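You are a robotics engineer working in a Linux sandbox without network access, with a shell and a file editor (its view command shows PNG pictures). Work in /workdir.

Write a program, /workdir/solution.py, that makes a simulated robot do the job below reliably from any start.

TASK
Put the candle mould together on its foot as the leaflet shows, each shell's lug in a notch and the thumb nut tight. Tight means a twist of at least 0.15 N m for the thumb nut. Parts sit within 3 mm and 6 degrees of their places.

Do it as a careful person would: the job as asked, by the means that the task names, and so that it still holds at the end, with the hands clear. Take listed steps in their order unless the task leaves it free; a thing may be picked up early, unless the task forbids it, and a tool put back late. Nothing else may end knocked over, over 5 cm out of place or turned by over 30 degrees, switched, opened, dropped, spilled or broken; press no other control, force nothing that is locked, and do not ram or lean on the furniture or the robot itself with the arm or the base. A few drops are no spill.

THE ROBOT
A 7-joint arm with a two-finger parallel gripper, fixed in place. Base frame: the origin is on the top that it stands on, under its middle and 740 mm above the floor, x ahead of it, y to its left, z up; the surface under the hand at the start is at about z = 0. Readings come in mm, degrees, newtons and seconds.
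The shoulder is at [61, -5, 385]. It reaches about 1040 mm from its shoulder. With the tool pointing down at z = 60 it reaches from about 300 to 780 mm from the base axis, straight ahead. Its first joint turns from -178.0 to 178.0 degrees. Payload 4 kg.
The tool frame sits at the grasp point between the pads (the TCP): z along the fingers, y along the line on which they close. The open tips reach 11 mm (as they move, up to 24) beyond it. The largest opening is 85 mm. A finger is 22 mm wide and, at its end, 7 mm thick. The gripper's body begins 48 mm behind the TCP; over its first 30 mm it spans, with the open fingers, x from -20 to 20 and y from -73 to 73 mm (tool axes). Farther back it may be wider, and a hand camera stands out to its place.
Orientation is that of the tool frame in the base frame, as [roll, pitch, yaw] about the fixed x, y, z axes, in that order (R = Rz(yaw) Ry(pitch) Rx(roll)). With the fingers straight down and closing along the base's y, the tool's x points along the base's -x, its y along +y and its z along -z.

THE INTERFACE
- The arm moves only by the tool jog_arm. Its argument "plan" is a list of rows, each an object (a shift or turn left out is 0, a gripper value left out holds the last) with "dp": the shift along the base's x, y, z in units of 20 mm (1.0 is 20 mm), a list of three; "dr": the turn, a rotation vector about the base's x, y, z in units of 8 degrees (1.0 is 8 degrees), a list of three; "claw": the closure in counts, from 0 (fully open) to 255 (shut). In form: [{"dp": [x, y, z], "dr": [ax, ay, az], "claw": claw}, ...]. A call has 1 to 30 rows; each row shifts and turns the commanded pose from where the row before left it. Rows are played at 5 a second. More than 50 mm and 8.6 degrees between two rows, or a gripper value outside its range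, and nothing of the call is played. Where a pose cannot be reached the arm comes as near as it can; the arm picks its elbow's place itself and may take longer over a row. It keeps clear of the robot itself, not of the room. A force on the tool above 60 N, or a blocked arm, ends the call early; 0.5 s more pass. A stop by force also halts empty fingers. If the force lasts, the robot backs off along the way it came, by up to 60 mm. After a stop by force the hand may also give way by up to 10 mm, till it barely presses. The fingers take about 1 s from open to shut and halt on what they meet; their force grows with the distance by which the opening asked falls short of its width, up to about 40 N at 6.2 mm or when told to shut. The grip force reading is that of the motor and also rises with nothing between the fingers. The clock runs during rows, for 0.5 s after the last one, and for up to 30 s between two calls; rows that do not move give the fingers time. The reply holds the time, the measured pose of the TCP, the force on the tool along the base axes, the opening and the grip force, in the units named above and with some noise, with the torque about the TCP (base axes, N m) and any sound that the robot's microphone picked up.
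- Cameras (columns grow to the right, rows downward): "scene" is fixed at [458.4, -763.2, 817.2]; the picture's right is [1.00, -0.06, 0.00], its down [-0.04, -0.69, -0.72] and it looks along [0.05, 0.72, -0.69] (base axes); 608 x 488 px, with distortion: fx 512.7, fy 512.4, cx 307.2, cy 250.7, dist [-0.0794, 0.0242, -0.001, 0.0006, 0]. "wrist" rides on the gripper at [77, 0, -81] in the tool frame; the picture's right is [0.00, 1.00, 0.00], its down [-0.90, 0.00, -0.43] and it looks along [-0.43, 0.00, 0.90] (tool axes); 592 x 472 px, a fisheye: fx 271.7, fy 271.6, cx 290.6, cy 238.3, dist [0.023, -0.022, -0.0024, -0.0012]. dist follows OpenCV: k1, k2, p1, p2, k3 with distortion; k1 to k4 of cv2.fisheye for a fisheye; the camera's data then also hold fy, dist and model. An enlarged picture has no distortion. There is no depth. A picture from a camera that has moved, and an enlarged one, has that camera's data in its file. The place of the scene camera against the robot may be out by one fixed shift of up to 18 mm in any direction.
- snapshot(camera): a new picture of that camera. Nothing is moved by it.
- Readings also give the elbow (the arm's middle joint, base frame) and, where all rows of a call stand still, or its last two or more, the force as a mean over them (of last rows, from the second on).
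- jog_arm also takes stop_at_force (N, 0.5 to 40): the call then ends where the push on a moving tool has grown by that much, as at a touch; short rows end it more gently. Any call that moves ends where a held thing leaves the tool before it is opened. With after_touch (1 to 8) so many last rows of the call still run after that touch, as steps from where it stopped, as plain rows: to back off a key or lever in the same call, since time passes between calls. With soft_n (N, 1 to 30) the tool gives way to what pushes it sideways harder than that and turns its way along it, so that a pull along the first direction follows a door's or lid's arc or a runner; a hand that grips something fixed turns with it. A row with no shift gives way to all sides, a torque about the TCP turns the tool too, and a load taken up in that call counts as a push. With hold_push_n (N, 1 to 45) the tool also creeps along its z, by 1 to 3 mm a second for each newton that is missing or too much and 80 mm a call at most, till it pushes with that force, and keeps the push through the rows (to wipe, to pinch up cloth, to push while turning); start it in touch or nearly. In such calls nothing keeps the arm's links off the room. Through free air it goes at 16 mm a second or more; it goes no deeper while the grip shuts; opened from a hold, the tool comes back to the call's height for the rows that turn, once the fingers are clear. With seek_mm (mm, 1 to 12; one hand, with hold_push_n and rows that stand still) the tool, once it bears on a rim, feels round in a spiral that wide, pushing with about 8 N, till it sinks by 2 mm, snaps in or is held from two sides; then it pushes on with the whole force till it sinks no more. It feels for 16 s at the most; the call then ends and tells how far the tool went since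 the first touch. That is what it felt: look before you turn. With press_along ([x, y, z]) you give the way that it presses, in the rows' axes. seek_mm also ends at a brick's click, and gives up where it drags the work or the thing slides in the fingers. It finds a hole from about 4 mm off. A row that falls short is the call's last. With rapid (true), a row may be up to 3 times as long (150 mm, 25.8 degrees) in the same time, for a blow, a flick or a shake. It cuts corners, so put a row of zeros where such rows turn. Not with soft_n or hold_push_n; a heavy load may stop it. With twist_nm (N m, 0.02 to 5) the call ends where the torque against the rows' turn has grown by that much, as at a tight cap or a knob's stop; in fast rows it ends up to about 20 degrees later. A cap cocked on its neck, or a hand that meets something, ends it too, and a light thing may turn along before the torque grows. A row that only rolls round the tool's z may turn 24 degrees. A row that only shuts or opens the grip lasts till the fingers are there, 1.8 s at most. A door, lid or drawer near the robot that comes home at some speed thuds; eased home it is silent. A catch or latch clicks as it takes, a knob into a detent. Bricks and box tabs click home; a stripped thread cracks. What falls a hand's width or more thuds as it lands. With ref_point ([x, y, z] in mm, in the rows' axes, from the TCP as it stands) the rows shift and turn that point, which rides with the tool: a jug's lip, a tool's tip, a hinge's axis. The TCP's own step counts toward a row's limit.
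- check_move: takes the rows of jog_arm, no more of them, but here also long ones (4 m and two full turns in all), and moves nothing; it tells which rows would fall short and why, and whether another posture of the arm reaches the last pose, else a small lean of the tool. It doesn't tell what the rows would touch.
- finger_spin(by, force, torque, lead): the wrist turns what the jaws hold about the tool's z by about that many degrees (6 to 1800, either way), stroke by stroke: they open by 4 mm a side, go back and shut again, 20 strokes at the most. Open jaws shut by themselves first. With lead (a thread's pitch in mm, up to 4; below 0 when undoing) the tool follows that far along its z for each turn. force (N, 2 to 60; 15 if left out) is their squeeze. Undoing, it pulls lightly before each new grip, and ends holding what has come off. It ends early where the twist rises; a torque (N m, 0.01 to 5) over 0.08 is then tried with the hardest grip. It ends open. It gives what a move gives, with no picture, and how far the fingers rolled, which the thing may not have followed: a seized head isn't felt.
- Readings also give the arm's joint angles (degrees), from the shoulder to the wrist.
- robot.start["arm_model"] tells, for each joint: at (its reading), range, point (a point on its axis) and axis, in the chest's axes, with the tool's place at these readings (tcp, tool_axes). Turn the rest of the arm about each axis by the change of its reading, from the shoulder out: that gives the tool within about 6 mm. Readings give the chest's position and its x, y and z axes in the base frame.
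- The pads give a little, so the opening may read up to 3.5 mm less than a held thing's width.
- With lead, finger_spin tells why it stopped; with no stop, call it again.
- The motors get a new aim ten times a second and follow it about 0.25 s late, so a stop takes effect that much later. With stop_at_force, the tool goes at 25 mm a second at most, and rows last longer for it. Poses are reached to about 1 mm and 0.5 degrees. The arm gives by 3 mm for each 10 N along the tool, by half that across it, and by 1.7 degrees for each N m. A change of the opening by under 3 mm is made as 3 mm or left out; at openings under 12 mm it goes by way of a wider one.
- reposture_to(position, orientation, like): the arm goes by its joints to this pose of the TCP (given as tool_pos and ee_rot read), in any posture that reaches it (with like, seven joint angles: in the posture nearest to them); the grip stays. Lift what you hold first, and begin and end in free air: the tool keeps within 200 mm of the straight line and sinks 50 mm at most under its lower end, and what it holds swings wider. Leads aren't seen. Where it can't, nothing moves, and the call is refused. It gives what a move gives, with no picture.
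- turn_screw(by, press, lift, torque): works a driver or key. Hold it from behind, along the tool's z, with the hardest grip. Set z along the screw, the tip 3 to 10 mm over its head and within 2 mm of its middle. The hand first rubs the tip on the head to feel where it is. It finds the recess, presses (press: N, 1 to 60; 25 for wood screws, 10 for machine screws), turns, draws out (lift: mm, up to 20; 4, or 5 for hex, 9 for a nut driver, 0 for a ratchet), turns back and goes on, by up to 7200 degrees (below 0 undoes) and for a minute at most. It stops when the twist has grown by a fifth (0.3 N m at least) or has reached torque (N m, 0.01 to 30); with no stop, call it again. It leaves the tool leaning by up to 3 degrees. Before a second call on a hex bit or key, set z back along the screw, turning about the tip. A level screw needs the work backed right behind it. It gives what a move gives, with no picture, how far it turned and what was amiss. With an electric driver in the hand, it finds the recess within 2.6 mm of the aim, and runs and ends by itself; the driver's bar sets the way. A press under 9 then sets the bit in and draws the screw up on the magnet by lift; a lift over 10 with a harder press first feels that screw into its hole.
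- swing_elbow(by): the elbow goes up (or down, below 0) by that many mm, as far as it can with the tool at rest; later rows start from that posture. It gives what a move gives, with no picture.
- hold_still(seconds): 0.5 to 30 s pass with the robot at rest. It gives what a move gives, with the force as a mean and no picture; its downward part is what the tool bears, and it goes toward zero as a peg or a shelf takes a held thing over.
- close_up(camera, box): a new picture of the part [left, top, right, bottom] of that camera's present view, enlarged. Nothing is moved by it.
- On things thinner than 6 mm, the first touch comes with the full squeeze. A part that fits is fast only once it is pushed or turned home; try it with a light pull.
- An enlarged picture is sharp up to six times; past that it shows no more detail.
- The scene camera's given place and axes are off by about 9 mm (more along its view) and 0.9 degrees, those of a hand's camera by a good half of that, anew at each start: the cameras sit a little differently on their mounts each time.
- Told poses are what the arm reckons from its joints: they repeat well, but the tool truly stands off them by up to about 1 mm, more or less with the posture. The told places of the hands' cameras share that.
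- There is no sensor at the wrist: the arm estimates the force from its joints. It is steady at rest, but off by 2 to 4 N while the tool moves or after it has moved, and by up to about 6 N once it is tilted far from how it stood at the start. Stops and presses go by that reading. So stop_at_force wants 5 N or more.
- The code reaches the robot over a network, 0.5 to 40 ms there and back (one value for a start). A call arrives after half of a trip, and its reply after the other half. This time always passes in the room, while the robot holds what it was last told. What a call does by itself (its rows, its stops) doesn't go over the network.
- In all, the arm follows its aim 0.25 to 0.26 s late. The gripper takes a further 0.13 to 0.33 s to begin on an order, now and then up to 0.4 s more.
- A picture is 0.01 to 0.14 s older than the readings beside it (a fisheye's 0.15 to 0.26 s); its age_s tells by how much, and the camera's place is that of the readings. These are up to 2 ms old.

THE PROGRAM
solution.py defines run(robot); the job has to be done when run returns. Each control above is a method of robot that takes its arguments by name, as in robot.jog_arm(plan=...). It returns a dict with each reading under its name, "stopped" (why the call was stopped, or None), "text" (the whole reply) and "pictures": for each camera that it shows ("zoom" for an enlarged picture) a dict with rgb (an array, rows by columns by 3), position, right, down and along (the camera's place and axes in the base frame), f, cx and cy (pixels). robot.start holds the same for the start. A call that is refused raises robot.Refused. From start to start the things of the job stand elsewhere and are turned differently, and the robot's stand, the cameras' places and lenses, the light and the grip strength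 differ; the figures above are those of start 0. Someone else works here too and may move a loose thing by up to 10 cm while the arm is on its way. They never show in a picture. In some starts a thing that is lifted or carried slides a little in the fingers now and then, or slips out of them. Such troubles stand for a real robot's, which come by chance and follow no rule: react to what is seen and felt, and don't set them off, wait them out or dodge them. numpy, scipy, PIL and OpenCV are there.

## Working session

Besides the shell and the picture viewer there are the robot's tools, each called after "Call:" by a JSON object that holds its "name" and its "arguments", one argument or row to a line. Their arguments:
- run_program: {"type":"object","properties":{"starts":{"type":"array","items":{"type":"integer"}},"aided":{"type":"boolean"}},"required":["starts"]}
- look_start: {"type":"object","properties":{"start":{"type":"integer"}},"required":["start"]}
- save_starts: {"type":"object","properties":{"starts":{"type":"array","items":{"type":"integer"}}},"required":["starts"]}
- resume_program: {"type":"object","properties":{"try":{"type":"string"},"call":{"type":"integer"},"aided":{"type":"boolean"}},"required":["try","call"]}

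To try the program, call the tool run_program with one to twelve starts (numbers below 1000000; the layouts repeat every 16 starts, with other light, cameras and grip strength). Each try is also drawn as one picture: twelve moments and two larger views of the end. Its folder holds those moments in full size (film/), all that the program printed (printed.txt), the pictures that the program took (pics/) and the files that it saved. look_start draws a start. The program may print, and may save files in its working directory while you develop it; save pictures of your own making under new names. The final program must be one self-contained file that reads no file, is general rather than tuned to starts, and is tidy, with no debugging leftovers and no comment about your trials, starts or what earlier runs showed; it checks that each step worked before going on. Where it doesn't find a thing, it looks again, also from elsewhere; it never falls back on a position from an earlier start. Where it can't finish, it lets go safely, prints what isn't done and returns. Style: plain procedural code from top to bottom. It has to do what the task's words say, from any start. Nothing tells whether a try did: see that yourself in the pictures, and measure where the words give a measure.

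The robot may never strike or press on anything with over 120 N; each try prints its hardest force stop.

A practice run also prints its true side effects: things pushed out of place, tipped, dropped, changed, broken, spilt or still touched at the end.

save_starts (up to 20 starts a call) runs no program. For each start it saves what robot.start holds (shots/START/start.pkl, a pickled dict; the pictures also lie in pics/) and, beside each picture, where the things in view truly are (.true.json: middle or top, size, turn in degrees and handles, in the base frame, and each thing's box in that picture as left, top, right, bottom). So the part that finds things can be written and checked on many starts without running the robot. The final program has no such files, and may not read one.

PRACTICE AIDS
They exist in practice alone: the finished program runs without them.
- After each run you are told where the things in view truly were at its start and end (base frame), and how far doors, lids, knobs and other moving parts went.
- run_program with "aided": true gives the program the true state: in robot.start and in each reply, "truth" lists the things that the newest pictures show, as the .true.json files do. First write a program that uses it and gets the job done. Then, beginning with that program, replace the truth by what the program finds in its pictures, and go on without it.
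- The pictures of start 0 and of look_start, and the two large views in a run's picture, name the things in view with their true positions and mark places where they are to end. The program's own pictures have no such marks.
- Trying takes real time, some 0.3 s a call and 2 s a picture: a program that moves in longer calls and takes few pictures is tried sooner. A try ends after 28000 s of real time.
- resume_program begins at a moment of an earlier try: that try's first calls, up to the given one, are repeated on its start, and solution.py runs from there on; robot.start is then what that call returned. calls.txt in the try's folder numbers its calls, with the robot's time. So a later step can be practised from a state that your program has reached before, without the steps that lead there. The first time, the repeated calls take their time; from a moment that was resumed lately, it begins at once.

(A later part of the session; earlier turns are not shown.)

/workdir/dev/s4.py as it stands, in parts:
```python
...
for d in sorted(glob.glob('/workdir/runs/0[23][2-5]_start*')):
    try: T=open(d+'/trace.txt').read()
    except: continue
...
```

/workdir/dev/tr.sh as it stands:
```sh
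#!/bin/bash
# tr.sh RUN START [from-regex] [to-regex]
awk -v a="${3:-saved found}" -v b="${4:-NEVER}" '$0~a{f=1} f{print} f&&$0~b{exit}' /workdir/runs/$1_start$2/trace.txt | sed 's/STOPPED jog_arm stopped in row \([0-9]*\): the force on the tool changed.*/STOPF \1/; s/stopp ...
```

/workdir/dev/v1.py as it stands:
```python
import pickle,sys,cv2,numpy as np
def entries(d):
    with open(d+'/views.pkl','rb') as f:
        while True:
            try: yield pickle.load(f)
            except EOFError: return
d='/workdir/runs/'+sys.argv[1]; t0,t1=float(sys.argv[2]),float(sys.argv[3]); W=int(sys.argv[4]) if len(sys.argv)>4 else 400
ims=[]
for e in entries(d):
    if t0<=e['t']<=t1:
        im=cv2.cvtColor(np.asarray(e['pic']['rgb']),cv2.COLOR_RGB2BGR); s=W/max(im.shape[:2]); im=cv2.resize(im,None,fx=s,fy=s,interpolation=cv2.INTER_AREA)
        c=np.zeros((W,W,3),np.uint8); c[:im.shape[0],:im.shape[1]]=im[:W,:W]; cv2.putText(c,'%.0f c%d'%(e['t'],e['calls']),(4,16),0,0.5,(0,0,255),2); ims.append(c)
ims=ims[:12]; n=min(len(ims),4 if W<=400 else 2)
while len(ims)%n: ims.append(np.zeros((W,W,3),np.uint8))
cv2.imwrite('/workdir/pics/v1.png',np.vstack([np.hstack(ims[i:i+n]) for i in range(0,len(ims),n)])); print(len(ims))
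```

```bash
cd /workdir; W=200 dev/tr.sh 037 202 "." | grep -v "feel\|in hand" | head -150
```

```text
[24 c19] leaflet [[[440.0 -296.0] -126.0 0.79] [[468.0 -456.0] -36.0 0.46] [[600.0 204.0] -138.0 0.37]]
[24 c19] foot [[[324.0 -72.0] 15.0 0.8] [[300.0 -400.0] 54.0 0.15] [[492.0 -136.0] 54.0 0.14]]
[42 c23] calibration view 330 15 0 0.74 [325.74 -70.53 -6.78]
[45 c26] calibration view 300 40 90 0.58 [321.44 -70.65 -3.74]
[48 c29] calibration view 250 50 120 0.59 [321.68 -79.99 -1.54]
[54 c32] calibration view 330 45 215 0.5 [324.24 -74.48 -1.65]
[57 c35] calibration view 250 46 270 0.56 [323.81 -78.04 1.99]
[60 c38] calibration view 230 25 340 0.54 [323.89 -75.24 -2.48]
[60 c38] calibrated [0.49 0.42] [77.0 5.19 -89.18] [0.16 -0.55 -0.45] [324.27 -76.61 0.38] 13.19
[60 c38] leaflet [[[440.0 -300.0] -126.0 0.83] [[468.0 -468.0] -39.0 0.47] [[612.0 204.0] -138.0 0.39]]
[60 c38] tray [[[116.0 -268.0] 45.0 0.81] [[556.0 148.0] 45.0 0.75] [[596.0 464.0] 18.0 0.39]]
[82 c44] tray 0 1.84 [116.38 -271.04 0.19] 45.11
[82 c44]   peg 0.0
[82 c44]   peg 0.0
[82 c44]   peg 0.0
[82 c44]   peg 0.61
[92 c51] tray 1 1.76 [556.26 150.08 -0.0] 44.17
[92 c51]   peg 0.0
[92 c51]   peg 0.0
[92 c51]   peg 1.0
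[92 c51]   peg 1.0
[92 c51] plug spots [[[576.0 132.0] 0.4099999964237213] [[16.0 -388.0] 0.019999999552965164] [[104.0 -452.0] 0.019999999552965164] [[484.0 8.0] 0.019999999552965164]]
[101 c57] inspect plug [576.0 132.0] 0 0 1 0.81 [579.86 132.35 5.43] 0.01 loose 0.81 0.19
[101 c57] blue band spots [[[24.0 -384.0] 0.3799999952316284] [[484.0 8.0] 0.019999999552965164] [[540.0 -32.0] 0.019999999552965164] [[-176.0 -40.0] 0.009999999776482582]]
[117 c66] inspect blue band [24.0 -384.0] 0 0 1 0.74 [20.59 -387.41 -0.7] -0.01 loose 0.74 0.15
[117 c66] yellow band spots [[[188.0 -260.0] 0.1599999964237213] [[508.0 184.0] 0.029999999329447746] [[104.0 -452.0] 0.019999999552965164] [[484.0 8.0] 0.019999999552965164]]
[127 c72] inspect yellow band [188.0 -260.0] 0 0 1 0.61 [187.2 -271.47 5.66] -0.05 loose 0.64 0.92
[127 c72] inspect yellow band [188.0 -260.0] 90 0 1 0.13 [202.18 -266.92 33.29] -131.78 loose 0.13 89.35
[127 c72] inspect yellow band [188.0 -260.0] 20 0 1 0.32 [190.63 -269.17 14.13] -145.16 loose 0.57 1.17
[127 c72] inspect yellow band [188.0 -260.0] 40 0 1 0.25 [187.45 -266.99 22.52] -94.52 loose 0.25 36.37
[127 c72] collar spots [[[104.0 -448.0] 0.4099999964237213] [[484.0 8.0] 0.019999999552965164] [[540.0 -32.0] 0.019999999552965164] [[-24.0 -340.0] 0.009999999776482582]]
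[138 c78] inspect collar [104.0 -448.0] 0 0 1 0.74 [105.14 -448.25 -0.26] 0.02 loose 0.75 0.37
[138 c78] wick bar spots [[[-24.0 -336.0] 0.2800000011920929] [[484.0 8.0] 0.019999999552965164] [[540.0 -32.0] 0.019999999552965164] [[-176.0 -40.0] 0.009999999776482582]]
[147 c84] inspect wick bar [-24.0 -336.0] 0 0 1 0.71 [-25.2 -335.74 -0.51] 46.07 loose 0.71 0.48
[147 c84] first shell spots [[[492.0 16.0] 2.299999952316284] [[536.0 -16.0] 2.2200000286102295] [[-168.0 -76.0] 1.1299999952316284] [[492.0 192.0] 1.090000033378601]]
[163 c93] inspect first shell [492.0 16.0] 0 0 1 0.49 [487.96 33.47 0.38] -36.83 loose 0.61 0.13
[163 c93] second shell spots [[[540.0 -20.0] 2.0999999046325684] [[-168.0 -76.0] 1.1299999952316284] [[492.0 192.0] 1.090000033378601] [[72.0 -144.0] 1.0700000524520874]]
[170 c98] inspect second shell [540.0 -20.0] 0 0 1 0.59 [542.03 -6.62 -0.08] -39.79 loose 0.59 0.03
[170 c98] thumb nut spots [[[508.0 180.0] 0.4399999976158142] [[468.0 -12.0] 0.3199999928474426] [[520.0 -60.0] 0.30000001192092896] [[-176.0 -40.0] 0.25999999046325684]]
[180 c104] inspect thumb nut [508.0 180.0] 0 0 1 0.77 [511.32 182.63 5.46] -0.01 loose 0.78 1.09
[180 c104] saved found
[180 c104] plan plug None 7.7 45 38.8 False [44.56 52.49 0.0 103.61 -111.72 -49.56 32.2] [38.35 37.48 0.0 114.51 -154.43 -69.39 16.66]
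[196 c112] part plug [0.9] 0.9 [0.07 -0.23 -0.71] [579.93 132.13 4.72] 135.03
[198 c114] part plug [0.91] 0.92 [0.02 0.02 -0.03] [579.95 132.15 4.69] 135.04
[203 c117] gripped 32.8 34.5 [0.8 0.9 0.0]
[215 c127] foot [0.6] [-0.74 -0.06 0.14] 13.08 tip [324.04 -76.75 162.52]
[235 c139]     push 10.57 0.0 38.8
[236 c140]     push 10.07 2.6 38.8
[238 c141]     push 8.87 2.7 38.8
[239 c142]     push 7.37 3.8 38.8
[240 c143]     push 6.37 5.6 38.8
[241 c144]     push 5.57 7.5 38.8
[242 c145]     push 4.17 6.9 38.8
[243 c146]     push 2.77 8.0 38.8
[244 c147]     push 1.67 8.2 38.8
[246 c148]     push 0.67 7.0 38.8
[247 c149]     push -0.13 7.6 38.8
[257 c155]     push 5.55 0.0 16.4
[258 c156]     push 4.45 1.2 16.8
[259 c157]     push 2.85 5.1 16.8
[260 c158]     push 2.65 8.1 16.4
[261 c159]     push 2.65 10.2 16.4
[263 c160]     push 2.65 15.4 16.4
[264 c161]     push 2.55 17.8 16.8
[265 c162]     push 2.55 23.5 16.8
[266 c163]     push 2.45 25.9 16.8
[267 c164]     push 2.45 31.1 16.8
[268 c165]     push 2.45 33.8 17.2
[269 c166]     push 2.35 38.9 17.2
[270 c167]     push 2.35 41.2 17.2
[272 c168]     push 2.35 44.6 17.2
[273 c169]     push 2.15 46.9 17.2
[274 c170]     push 2.25 51.0 17.2
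[276 c171] pressed -0.75
[296 c181] foot [0.53] [0.59 0.27 0.03] 13.14 tip [324.15 -76.5 162.56]
[296 c182] CHECK plug 0.82 [-0.03 0.55 0.67] lean 0.38 yaw 0.0
[296 c182] saved plug
[296 c182] plan first shell None 4.27 -15 45.9 False [-0.21 44.61 0.0 89.3 -5.8 60.5 -16.07] [-16.62 16.98 0.0 112.71 8.21 63.66 25.25]
[310 c188] part first shell [0.72] 0.72 [-0.16 0.49 -0.11] [487.72 34.02 0.3] -20.76
[312 c190] part first shell [0.7] 0.71 [0.09 -0.04 0.03] [487.82 33.97 0.33] -20.8
[317 c193] gripped 46.0 34.6 [0.8 -0.2 1.9]
[328 c203] foot [0.59] [-0.16 -0.59 -0.11] 13.22 tip [324.11 -76.78 162.44]
[355 c220] foot [0.53] [0.34 0.47 0.06] 13.23 tip [324.44 -76.45 162.5]
[355 c221] CHECK first shell 0.61 [0.11 -0.06 0.29] lean 0.01 yaw 0.14
[355 c221] saved first_shell
[355 c221] plan second shell None 6.57 -25 45.9 False [14.96 34.27 0.0 120.45 64.27 22.53 65.48] [-11.7 25.89 0.0 102.62 10.68 74.71 19.98]
[364 c226] part second shell [0.82] 0.83 [0.68 -0.71 -0.35] [542.72 -7.33 -0.43] -40.15
[366 c228] part second shell [0.76] 0.83 [0.11 0.01 0.17] [542.82 -7.32 -0.26] -40.15
[371 c231] gripped 46.0 33.4 [-0.1 0.2 0.4]
[385 c241] foot [0.49] [-1.28 -0.36 -0.54] 13.3 tip [323.41 -76.76 161.96]
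[402 c252] STOPF 6
[404 c254] STOPF 4
[416 c261] foot [0.37 0.44] [5.55 5.45 -2.52] 13.31 tip [328.92 -71.09 159.43]
[416 c262] CHECK second shell 0.51 [4.1 3.09 2.2] lean 0.7 yaw 0.94
[418 c265] foot [0.43] [0.03 0.04 -0.09] 13.32 tip [328.99 -70.89 159.34]
[418 c266] CHECK second shell 0.54 [4.58 3.59 2.96] lean 0.28 yaw 0.85
[418 c267] plan second shell None 5.53 -15 45.9 False [-9.04 14.87 0.0 114.32 6.73 64.95 19.58] [-15.25 17.7 0.0 112.4 8.18 63.46 24.02]
[427 c272] part second shell [0.52] 0.52 [-1.27 -1.45 1.17] [323.76 -77.33 17.69] -165.74
[430 c274] part second shell [0.48 0.48] 0.5 [-0.36 -0.16 -0.94] [323.4 -77.49 16.75] -165.5
[435 c277] gripped 46.0 34.5 [1.1 1.8 0.1]
[440 c281]   wide 0.28 [0.24 0.28 0.18 0.18 0.15]
[447 c285]   wide 0.29 [0.28 0.23 0.23 0.21 0.25]
[468 c299] second shell spots [[[328.0 216.0] 2.2899999618530273] [[232.0 -496.0] 0.8199999928474426] [[228.0 -224.0] 0.8100000023841858] [[-8.0 -440.0] 0.7900000214576721]]
[476 c305] inspect second shell [328.0 216.0] 0 0 1 0.5 [335.69 220.77 -0.17] 131.77 loose 0.52 0.08
[476 c305] inspect second shell [328.0 216.0] 0 0 7 0.49 [335.73 220.78 -0.14] 105.3 loose 0.49 0.07
[476 c305] inspect second shell [328.0 216.0] 95.4 0 7 0.11 [350.87 243.27 33.57] 45.13 loose 0.12 93.63
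[476 c305] inspect second shell [328.0 216.0] -90 0 7 0.09 [312.18 228.11 -1.13] 134.51 loose 0.13 86.76
[476 c305] inspect second shell [328.0 216.0] 95.4 25 7 0.11 [358.26 241.91 34.1] -48.48 loose 0.14 95.39
[476 c305] inspect second shell [328.0 216.0] 95.4 -25 7 0.1 [321.58 238.31 31.52] -159.25 loose 0.12 92.74
[476 c305] inspect second shell [328.0 216.0] 95.4 55 7 0.1 [349.16 248.46 33.78] -42.28 loose 0.12 101.27
[476 c305] inspect second shell [328.0 216.0] 95.4 -55 7 0.1 [397.91 180.54 32.28] 87.43 loose 0.11 100.47
[476 c305] plan second shell None 5.73 -25 45.9 False [14.41 36.06 0.0 115.76 -32.12 45.01 -36.34] [-10.67 26.6 0.0 102.18 10.46 74.66 19.09]
[512 c310] part second shell [0.41 0.41] 0.41 [0.68 -0.49 0.96] [336.37 220.28 0.78] 130.64
[514 c312] part second shell [0.38 0.38] 0.39 [0.12 -0.09 -0.13] [336.49 220.19 0.66] 129.36
[519 c315] gripped 36.4 0.5 [-1.3 -0.1 0.9]
[520 c316] PRINT The second shell is not where it was seen.
[536 c327] second shell spots [[[328.0 212.0] 2.369999885559082] [[116.0 68.0] 0.800000011920929] [[124.0 -56.0] 0.7900000214576721] [[12.0 -444.0] 0.7699999809265137]]
[546 c333] inspect second shell [328.0 212.0] 0 0 1 0.44 [334.7 223.48 0.11] -168.2 loose 0.48 0.17
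[546 c333] inspect second shell [328.0 212.0] 0 0 7 0.64 [338.73 217.62 0.4] 3.87 loose 0.65 0.24
[546 c333] plan second shell None 10.44 0 45.9 False [37.91 29.17 0.0 122.7 0.26 28.08 -34.26] [27.08 8.72 35.0 124.62 -6.4 48.51 -154.81]
[561 c338] part second shell [0.71] 0.72 [0.25 -0.06 -0.05] [338.98 217.56 0.35] 3.18
[562 c340] part second shell [0.7] 0.71 [-0.09 0.06 0.1] [338.89 217.62 0.45] 3.1
[567 c343] gripped 46.4 36.8 [-1.0 0.7 0.2]
[581 c352] foot [0.34 0.59] [-4.4 -5.26 1.07] 13.95 tip [324.57 -76.85 160.42]
[598 c363] STOPF 6
[601 c365] STOPF 3
[616 c372] foot [0.35 0.45] [4.22 5.38 -0.97] 13.26 tip [328.66 -71.01 159.45]
[616 c373] CHECK second shell 0.45 [3.94 2.44 1.06] lean 1.44 yaw 0.7
[618 c377] foot [0.44] [-0.05 -0.07 0.08] 13.25 tip [328.69 -70.81 159.53]
[618 c378] CHECK second shell 0.52 [4.77 3.41 2.82] lean 0.28 yaw 0.05
[618 c379] plan second shell None 5.48 -15 45.9 False [-9.21 14.84 0.0 114.35 6.55 64.98 18.97] [-15.26 17.62 0.0 112.47 8.17 63.46 23.97]
[628 c384] part second shell [0.54] 0.54 [-1.15 -1.39 1.34] [323.41 -77.08 17.91] -166.89
[631 c386] part second shell [0.47 0.47] 0.52 [-0.37 -0.37 -0.98] [323.04 -77.45 16.93] -166.13
[637 c389] gripped 46.0 33.3 [0.7 1.4 -0.6]
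[642 c393]   wide 0.3 [0.16 0.24 0.29 0.18 0.21]
[648 c397]   wide 0.3 [0.29 0.17 0.2 0.22 0.2]
[669 c411] second shell spots [[[324.0 216.0] 2.299999952316284] [[236.0 -496.0] 0.8199999928474426] [[228.0 -224.0] 0.800000011920929] [[-8.0 -440.0] 0.800000011920929]]
[677 c417] inspect second shell [324.0 216.0] 0 0 1 0.49 [333.89 220.71 -0.52] 135.46 loose 0.51 0.05
[677 c417] inspect second shell [324.0 216.0] 0 0 7 0.49 [333.89 220.71 -0.52] 135.46 loose 0.51 0.05
[677 c417] inspect second shell [324.0 216.0] 95.4 0 7 0.1 [351.97 242.92 34.44] 44.49 loose 0.12 94.05
[677 c417] inspect second shell [324.0 216.0] -90 0 7 0.08 [315.55 234.84 1.95] 144.03 loose 0.12 86.29
[677 c417] inspect second shell [324.0 216.0] 95.4 25 7 0.1 [386.13 154.43 33.24] -139.99 loose 0.12 97.58
[677 c417] inspect second shell [324.0 216.0] 95.4 -25 7 0.11 [322.56 240.85 35.72] -160.64 loose 0.12 90.02
[677 c417] inspect second shell [324.0 216.0] 95.4 55 7 0.12 [346.99 250.68 33.81] -44.57 loose 0.11 100.78
[677 c417] inspect second shell [324.0 216.0] 95.4 -55 7 0.1 [369.04 143.79 31.28] 30.84 loose 0.12 98.72
[677 c417] plan second shell None 5.69 -25 45.9 False [15.2 36.65 0.0 114.34 -30.28 46.45 -35.31] [-10.69 26.53 0.0 102.25 10.44 74.65 19.04]
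[714 c422] part second shell [0.41 0.41] 0.4 [0.48 -0.46 1.08] [334.36 220.25 0.56] 133.93
[716 c424] part second shell [0.37 0.37] 0.38 [0.09 -0.15 0.11] [334.45 220.11 0.67] 132.88
[721 c427] gripped 36.4 0.4 [-0.6 -0.1 0.2]
[722 c428] PRINT The second shell is not where it was seen.
```

View /workdir/runs/037_start202/film.png

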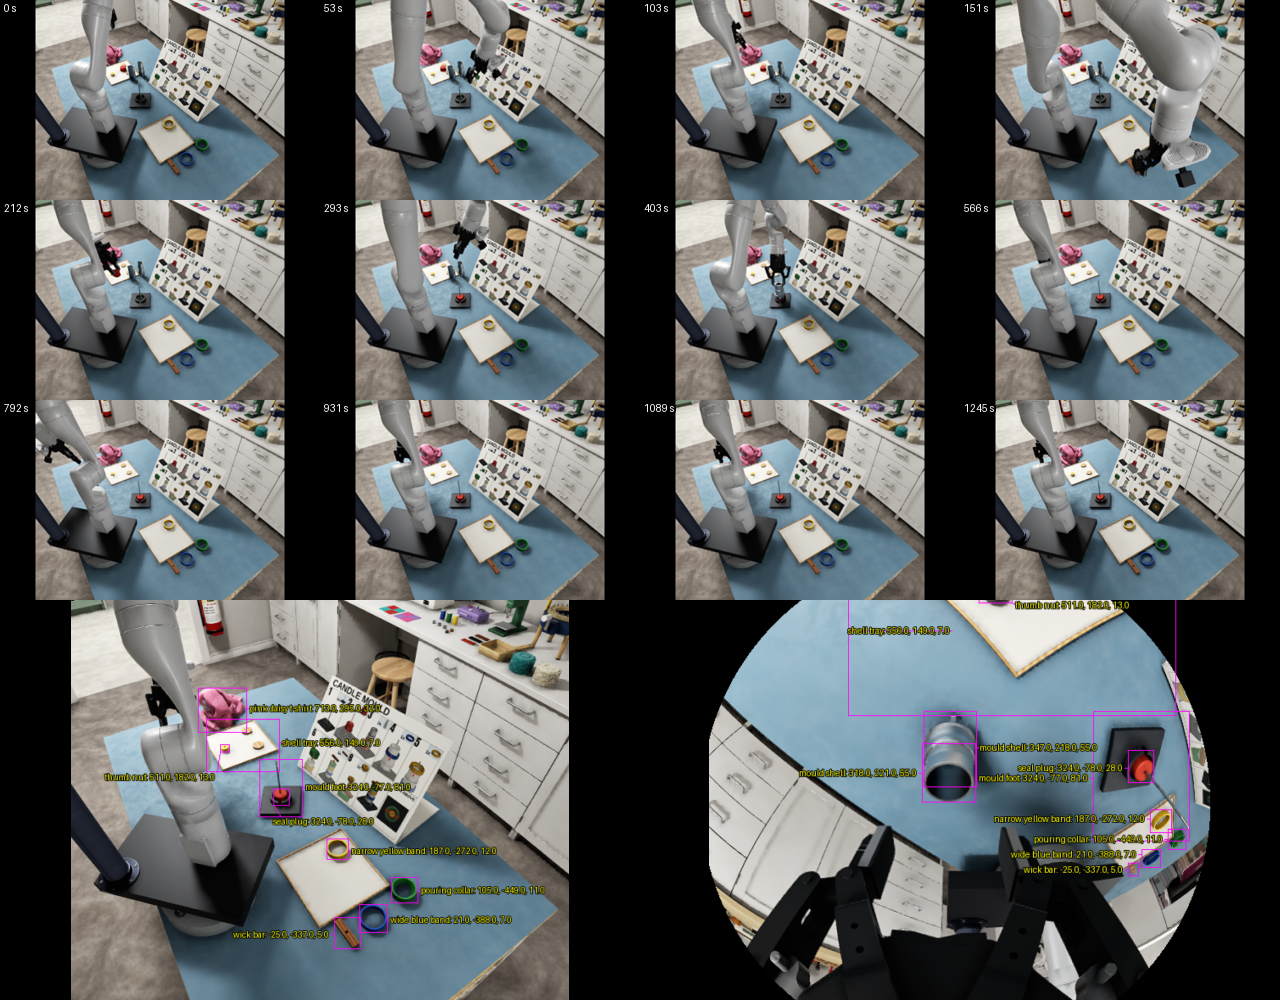

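```bash
cd /workdir && W=200 dev/tr.sh 037 202 "saved first_shell" "468 c299"; python3 dev/v1.py 037_start202 415 431 560; cat dev/q11.py; cat dev/load.py
```

```text
[355 c221] saved first_shell
[355 c221] plan second shell None 6.57 -25 45.9 False [14.96 34.27 0.0 120.45 64.27 22.53 65.48] [-11.7 25.89 0.0 102.62 10.68 74.71 19.98]
[364 c226] part second shell [0.82] 0.83 [0.68 -0.71 -0.35] [542.72 -7.33 -0.43] -40.15
[366 c228] part second shell [0.76] 0.83 [0.11 0.01 0.17] [542.82 -7.32 -0.26] -40.15
[370 c230]   feel [-0.07 -0.64 0.3] [-0.2 0.0 -0.2]
[371 c231] gripped 46.0 33.4 [-0.1 0.2 0.4]
[375 c235] in hand second shell 0.81 [-0.42 -0.12 0.26] [-0.47 0.17 -0.27] w 46.0 33.1
[385 c241] foot [0.49] [-1.28 -0.36 -0.54] 13.3 tip [323.41 -76.76 161.96]
[387 c243] in hand second shell 0.72 [0.08 -0.03 -0.19] [0.02 -0.05 0.05] w 46.0 32.6
[393 c244]   feel [0.0 -0.47 -1.54] [-0.9 1.5 -0.4]
[393 c245] in hand second shell 0.68 [0.13 0.02 0.18] [-0.04 0.65 0.02] w 46.0 33.1
[394 c246]   feel [0.26 0.06 0.42] [0.7 1.4 -1.2]
[400 c251]   feel [-1.1 -0.52 0.03] [0.4 -0.1 -0.2]
[402 c252] STOPF 6
[404 c254] STOPF 4
[404 c254]   feel [-0.24 0.05 17.03] [-0.3 -0.4 0.1] SF
[416 c261] foot [0.37 0.44] [5.55 5.45 -2.52] 13.31 tip [328.92 -71.09 159.43]
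[416 c262] CHECK second shell 0.51 [4.1 3.09 2.2] lean 0.7 yaw 0.94
[418 c265] foot [0.43] [0.03 0.04 -0.09] 13.32 tip [328.99 -70.89 159.34]
[418 c266] CHECK second shell 0.54 [4.58 3.59 2.96] lean 0.28 yaw 0.85
[418 c267] plan second shell None 5.53 -15 45.9 False [-9.04 14.87 0.0 114.32 6.73 64.95 19.58] [-15.25 17.7 0.0 112.4 8.18 63.46 24.02]
[427 c272] part second shell [0.52] 0.52 [-1.27 -1.45 1.17] [323.76 -77.33 17.69] -165.74
[430 c274] part second shell [0.48 0.48] 0.5 [-0.36 -0.16 -0.94] [323.4 -77.49 16.75] -165.5
[434 c276]   feel [-0.57 -0.11 -0.42] [1.1 1.5 -0.2]
[435 c277] gripped 46.0 34.5 [1.1 1.8 0.1]
[440 c281]   wide 0.28 [0.24 0.28 0.18 0.18 0.15]
[440 c281] in hand second shell 0.28 [2.0 0.08 -1.78] [0.2 -0.41 -0.02] w 46.0 34.2
[447 c285]   wide 0.29 [0.28 0.23 0.23 0.21 0.25]
[447 c285] in hand second shell 0.29 [2.24 -0.03 -1.83] [0.44 -0.21 0.62] w 46.0 34.2
[452 c287]   feel [-0.56 -0.05 0.09] [0.1 0.7 -0.8]
[468 c299] second shell spots [[[328.0 216.0] 2.2899999618530273] [[232.0 -496.0] 0.8199999928474426] [[228.0 -224.0] 0.8100000023841858] [[-8.0 -440.0] 0.7900000214576721]]
8
exec(open('/workdir/dev/load.py').read())
fake(14); STATE.update(pickle.load(open('/workdir/runs/032_start190/state_failed.pkl','rb')))
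L=load_log('/workdir/runs/032_start190'); name='second shell'
for t0,t1,spot in((467,472,(440,-64)),(648,664,(476,-68)),(836,846,(444,-72)),(1016,1034,(460,-64))):
    V=[logview(e) for e in L if t0<=e['t']<=t1 and e['pic'].get('model')!='fisheye'][-2:]
    def closer_view(p,s,earlier): return V[len(earlier):len(earlier)+1]
    t=time.time(); p=inspect(name,np.r_[spot,0.]); print('->',len(V),None if p is None else (carry(p,[15,0,55]),np.degrees(np.arcsin(p[2,1])),lean(p)),time.time()-t)
    if p is not None:
        STATE['places'][name]=p; m,pl=plan_for(name); print(m,pl and (pl['rest'],pl['cost'],pl['grasp']['tilt'],STATE['cramped'])); STATE['cramped']=False; del STATE['places'][name]
OFFLINE=True
import glob as _g, json, time
for _f in sorted(_g.glob('/workdir/src/[a-z]_*.py'))+['/workdir/dev/hooks.py','/workdir/dev/vis.py']: exec(compile(open(_f).read(),_f,'exec'))
NOM=MOUNT
def trace(*a): print(*[_r(x) for x in a],flush=True)
def logview(e):
    v=toview(e); v['blockers']=finger_blockers(v['hand'],e['pic'].get('width',e.get('w',85)))
    if e.get('held'): v['blockers']=v['blockers']+[(SHAPES[e['held'][0]],v['hand']@e['held'][1])]
    return v
class FakeRobot: pass
def fake(s):
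    r=FakeRobot(); r.start=pickle.load(open(f'/workdir/shots/{s}/start.pkl','rb')); begin(r); return r
def all_truth(s):
    out={}
    for k in range(s%16,64,16):
        for cam in('scene','wrist'):
            f=f'/workdir/shots/{k}/pics/000_{cam}.true.json'
            if os.path.exists(f):
                for t in json.load(open(f))['things']: out.setdefault((t['name'],round(t['centre'][0]/20),round(t['centre'][1]/20)),t)
    return list(out.values())
def load_survey(run,s,calibrated=True):
    r=fake(s if os.path.exists(f'/workdir/shots/{s}') else s%16); d=f'/workdir/runs/{run}_start{s}'
    if calibrated and os.path.exists(d+'/state_cal.pkl'): STATE['mount']=pickle.load(open(d+'/state_cal.pkl','rb'))['mount']
    L=load_log(d); return L,[logview(e) for e in L if e['tag']=='survey']
def truth_places(s):
    keep=STATE['places'],STATE['clutter']; STATE['places'],STATE['clutter']={},[]
    truth_world(all_truth(s)); out=STATE['places']; STATE['places'],STATE['clutter']=keep; return out
```

View /workdir/pics/v1.png

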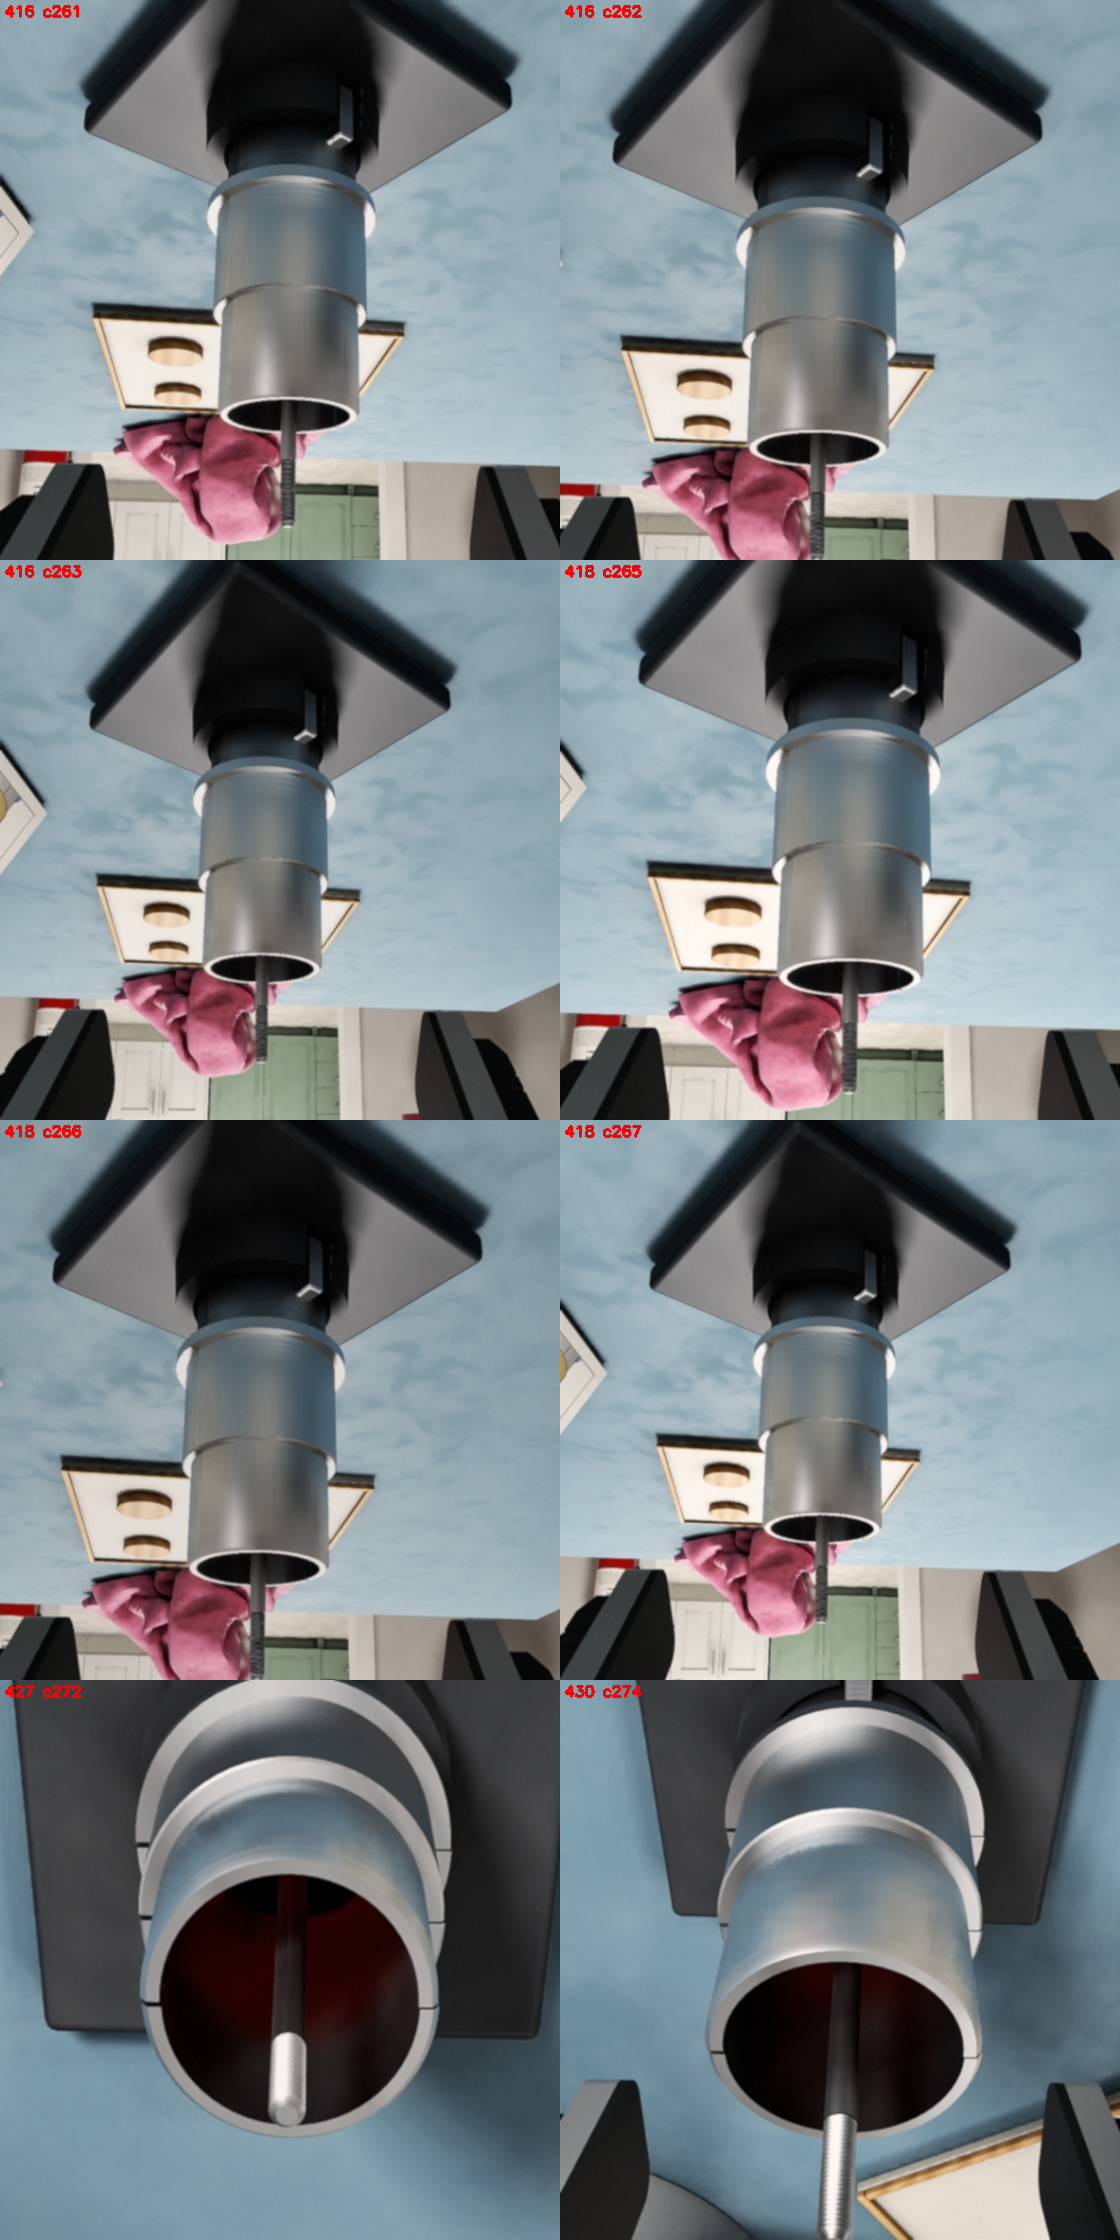

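```bash
cd /workdir && grep -h -c "" /dev/null; grep -E "\] foot \[[0-9.]+, [0-9.]+\]" runs/0[23]*/trace.txt | sed 's/runs\///; s/\/trace.txt//; s/ cpu[0-9]*//' | cut -c1-150; cat dev/hooks.py; cat dev/vis.py | head -60
```

```text
0
020_start10:[408 c223] foot [0.38, 0.57] [1.29, 5.05, -0.03] 13.13 tip [243.71, -60.41, 163.77]
020_start10:[548 c303] foot [0.05, 0.08] [-1.03, -5.09, 0.56] 4.63 tip [438.57, -129.85, 164.13]
021_start6:[456 c269] foot [0.33, 0.33] [0.24, -0.6, -0.33] 63.05 tip [328.95, -94.21, 162.57]
021_start6:[488 c292] foot [0.36, 0.39] [-1.05, -0.68, -0.07] 64.74 tip [327.81, -94.87, 162.5]
021_start6:[546 c333] foot [0.4, 0.4] [-0.19, 0.06, -0.14] 63.52 tip [328.1, -94.67, 162.96]
021_start6:[606 c377] foot [0.39, 0.38] [-0.46, -0.33, -0.85] 63.66 tip [327.9, -94.78, 162.54]
025_start160:[664 c405] foot [0.3, 0.62] [4.45, -2.76, 1.46] 61.42 tip [380.14, 8.95, 164.15]
036_start195:[372 c220] foot [0.4, 0.4] [0.69, -1.56, -0.07] 153.37 tip [322.65, 208.93, 163.15]
036_start195:[519 c307] foot [0.34, 0.34] [-0.49, -0.03, 1.3] 154.11 tip [321.47, 211.3, 162.43]
037_start202:[416 c261] foot [0.37, 0.44] [5.55, 5.45, -2.52] 13.31 tip [328.92, -71.09, 159.43]
037_start202:[581 c352] foot [0.34, 0.59] [-4.4, -5.26, 1.07] 13.95 tip [324.57, -76.85, 160.42]
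037_start202:[616 c372] foot [0.35, 0.45] [4.22, 5.38, -0.97] 13.26 tip [328.66, -71.01, 159.45]
037_start202:[909 c539] foot [0.23, 0.54] [-4.77, -5.46, 2.83] 13.24 tip [324.03, -76.68, 162.36]
037_start205:[390 c228] foot [0.39, 0.34] [-0.49, -0.13, 0.87] 162.91 tip [365.16, -89.41, 163.6]
037_start208:[437 c266] foot [0.39, 0.41] [0.47, -0.32, 1.28] 62.23 tip [381.44, -73.41, 163.2]
037_start211:[448 c227] foot [0.37, 0.38] [0.35, -4.49, -0.6] 152.37 tip [324.74, 207.86, 165.71]
037_start211:[485 c251] foot [0.19, 0.56] [-0.56, 5.27, -0.1] 152.73 tip [324.37, 212.32, 165.62]
037_start211:[624 c338] foot [0.33, 0.34] [-3.7, 1.56, 0.31] 152.59 tip [322.49, 212.33, 163.85]

import pickle as _pk, time as _tm
import sys as _sys, resource as _rs
_TR=_sys.stdout if 'OFFLINE' in globals() else open('trace.txt','w')
_LOG=[]; _T0=_tm.process_time()
def _r(x):
    if isinstance(x,(np.ndarray,float,np.floating)): return np.round(x,2).tolist()
    if isinstance(x,(list,tuple)): return [_r(y) for y in x]
    return x
def trace(*a):
    print('[%.0f c%d cpu%.0f]'%(STATE['reading']['time'],STATE.get('calls',0),_tm.process_time()-_T0),*[_r(x) for x in a],file=_TR,flush=True)
_call=call
def call(name,**k):
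    r=_call(name,**k); STATE['calls']=STATE.get('calls',0)+1
    if r.get('stopped'): trace('STOPPED',name,r['stopped'])
    if 'sound' in r or 'heard' in r.get('text',''): trace('TEXT',[l for l in r['text'].split('\n') if 'sound' in l or 'heard' in l])
    return r
def keep_view(view):
    _log({'pic':{k:v for k,v in view.items() if k not in('blockers','slopes','layers')},'tag':STATE.get('tag',''),'pos':STATE['reading']['tool_pos'],'rot':STATE['reading']['ee_rot'],'q':STATE['reading']['joint angles'],'mount':STATE['mount'].copy(),'t':STATE['reading']['time'],'places':dict(STATE['places']),'held':STATE['held'],'calls':STATE.get('calls',0)})
def _log(e):
    with open('views.pkl','ab') as f: _pk.dump(e,f)
def save_log(): pass
def save_state(tag):
    _pk.dump({k:v for k,v in STATE.items() if k not in('robot','hand points','lens','reading','slopes')},open('state_%s.pkl'%tag,'wb')); trace('saved',tag)
def begin(robot):
    STATE.clear(); STATE.update(robot=robot,reading=robot.start,held=None,bias=np.zeros(6),mount=MOUNT.copy(),places={},fitted=[],clutter=[],level=0.0,top=None,balance=np.ones(3),slopes=[],lost={},absent=set(),grasp=None,cramped=False,barred=[])
    if 'wrist' in robot.start.get('pictures',{}) and 'arm_model' in robot.start: STATE['lens']=robot.start['pictures']['wrist']; read_arm(robot.start)
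def truth_pose(t): return shift(t['centre'][0],t['centre'][1],t['foot_top_z'][0])@rot_z(t['yaw'])
_NAMES={'mould foot':'foot','seal plug':'plug','wide blue band':'blue band','narrow yellow band':'yellow band','pouring collar':'collar','wick bar':'wick bar','thumb nut':'thumb nut','candle mould leaflet':'leaflet'}
def truth_world(truth):
    P=STATE['places']
    for t in truth:
        n=t['name']
        if 'size' not in t: STATE['clutter'].append(post(shift(*t['centre'][:2]),110,0,110,0,'shirt')); continue
        if n=='mould shell': P['second shell' if 'first shell' in P else 'first shell']=truth_pose(t)@shift(-15)
        elif 'tray' in n: P['tray 2' if 'tray 1' in P else 'tray 1']=truth_pose(t)
        elif n in _NAMES: P[_NAMES[n]]=truth_pose(t)
        else: print('unknown',t)
import pickle,sys,os
sys.path.insert(0,'/workdir/dev')
from lv import sheet,load_log
NOM=np.eye(4); NOM[:3,3]=[77,0,-82]; NOM[:3,:3]=np.array([[0,1,0],[-0.9026,0,-0.4305],[-0.4305,0,0.9026]]).T
def toview(e,src='cam'):
    v=dict(e['pic']); C=np.eye(4); u,_,w=np.linalg.svd(np.array([v['right'],v['down'],v['along']]).T); C[:3,:3]=u@w; C[:3,3]=v['position']
    H=np.eye(4); H[:3,:3]=Rotation.from_euler('xyz',e['rot'],degrees=True).as_matrix(); H[:3,3]=e['pos']
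    v['hand']=C@inverse(NOM) if src=='cam' else H; v['tag']=e['tag']; return v
def overlay(view,items,blockers=(),rad=1):
    im=view['rgb'].copy(); cam=camera_of(view)
    for shape,pose in items:
        P,_=seen_edges(shape,pose,cam[:3,3],list(blockers)+view.get('blockers',[]))
        for u in to_pixels(view,carry(inverse(cam),P)):
            if abs(u).max()<5000: cv2.circle(im,(int(u[0]*16),int(u[1]*16)),int(rad*16),(0,255,0) if im[...,1].mean()<2*im[...,0].mean() else (255,0,255),-1,cv2.LINE_AA,4)
    return im
np.set_printoptions(suppress=True,precision=2,linewidth=170)
def geofit(build,par,free,poses,groups,mount_free=True,slack=(5,5,5,.01,.01,3),widths=(4,3,2,1.5,1,.7,.5,.3,.2,.15,.12),geo_from=3,verbose=True):
    "build(par)->shape ; groups: list of view lists, one pose each"
    par=dict(par); poses=list(poses)
    for it,w in enumerate(widths):
        sh=build(par); n=len(poses); rows=[]; ms=[]
        pert=[]
        for k in free:
            p2=dict(par); p2[k]+=1e-4; pert.append(build(p2))
        for gi,(pose,views) in enumerate(zip(poses,groups)):
            pivot=carry(pose,sh['middle'])
            for v in views:
                eye=camera_of(v)[:3,3]; loc=carry(inverse(pose),eye)
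                E=np.vstack([sh['edges']]+limbs(sh,loc)); D=[]
                for s2 in pert:
                    E2=np.vstack([s2['edges']]+limbs(s2,loc))
                    D.append((E2[:,:3]-E[:,:3])/1e-4 if len(E2)==len(E) else np.zeros((len(E),3)))
                D=np.array(D).reshape(len(pert),len(E),3); D[np.abs(D).max(2)>20]=0
                ok=~hidden(sh,E[:,:3]+.2*E[:,6:9],loc)
                for o,pl in v.get('blockers',[]): ok&=~hidden(o,carry(inverse(pl)@pose,E[:,:3]),carry(inverse(pl),eye),1.0)
                E=E[ok]; D=D[:,ok]
                m=edge_matches(v,carry(pose,E[:,:3]),E[:,3:6]@pose[:3,:3].T,max(2.5*w,.8),pivot)
                if m is None: continue
                kp=m.pop('keep'); J=np.zeros((kp.sum(),6*n+6+len(free))); J[:,6*gi:6*gi+6]=m['by_pose']; J[:,6*n:6*n+6]=m['by_mount']
                J[:,6*n+6:]=np.einsum('knj,nj->nk',D[:,kp]@pose[:3,:3].T,m['by_pose'][:,:3])
                rows.append(J); ms.append(m)
        M={k:np.concatenate([m[k] for m in ms]) for k in ms[0]}; J=np.vstack(rows)
        sl=list(slack)*n+([5]*3+[.6]*3 if mount_free else [1e-4]*6)+[1 if it>=geo_from else 1e-4]*len(free)
        st=solve_step(M,J,sl,[w]*6)
        for gi in range(n): poses[gi]=nudged(poses[gi],st[6*gi:6*gi+6],carry(poses[gi],sh['middle']))
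        STATE['mount']=STATE['mount']@shift(*st[6*n:6*n+3])@spin(st[6*n+3:6*n+6])
        for k,d in zip(free,st[6*n+6:]): par[k]+=d
        sc=agreement(M,J@st,.2)[0].mean()
    if verbose:
        D=inverse(NOM)@STATE['mount']
        print('score %.3f'%sc,'mount',STATE['mount'][:3,3],turn_between(np.eye(4),D),{k:round(float(par[k]),2) for k in free})
        for p in poses: print('  pose',p[:3,3],'yaw %.2f lean %.2f'%(heading(p[:3,0]),lean(p)))
    return par,poses
def ortho(v,z,rng,s,grid=50):
    X,Y=np.meshgrid(np.arange(rng[0],rng[1],1/s),np.arange(rng[3],rng[2],-1/s)); P=np.stack([X,Y,0*X+z],-1)
    u=to_pixels(v,carry(inverse(camera_of(v)),P)).astype('f4'); im=cv2.remap(v['rgb'],u[...,0],u[...,1],cv2.INTER_CUBIC)
    if grid:
        for a in range(int(np.ceil(rng[0]/grid))*grid,int(rng[1]),grid): x=int((a-rng[0])*s); im[::4,x]=(255,0,0); cv2.putText(im,str(a),(x-8,10),0,.33,(255,255,0))
        for a in range(int(np.floor(rng[2]/grid)+1)*grid,int(rng[3]),grid): x=int((rng[3]-a)*s); im[x,::4]=(255,0,0); cv2.putText(im,str(a),(0,x),0,.35,(255,255,0))
    return im
```

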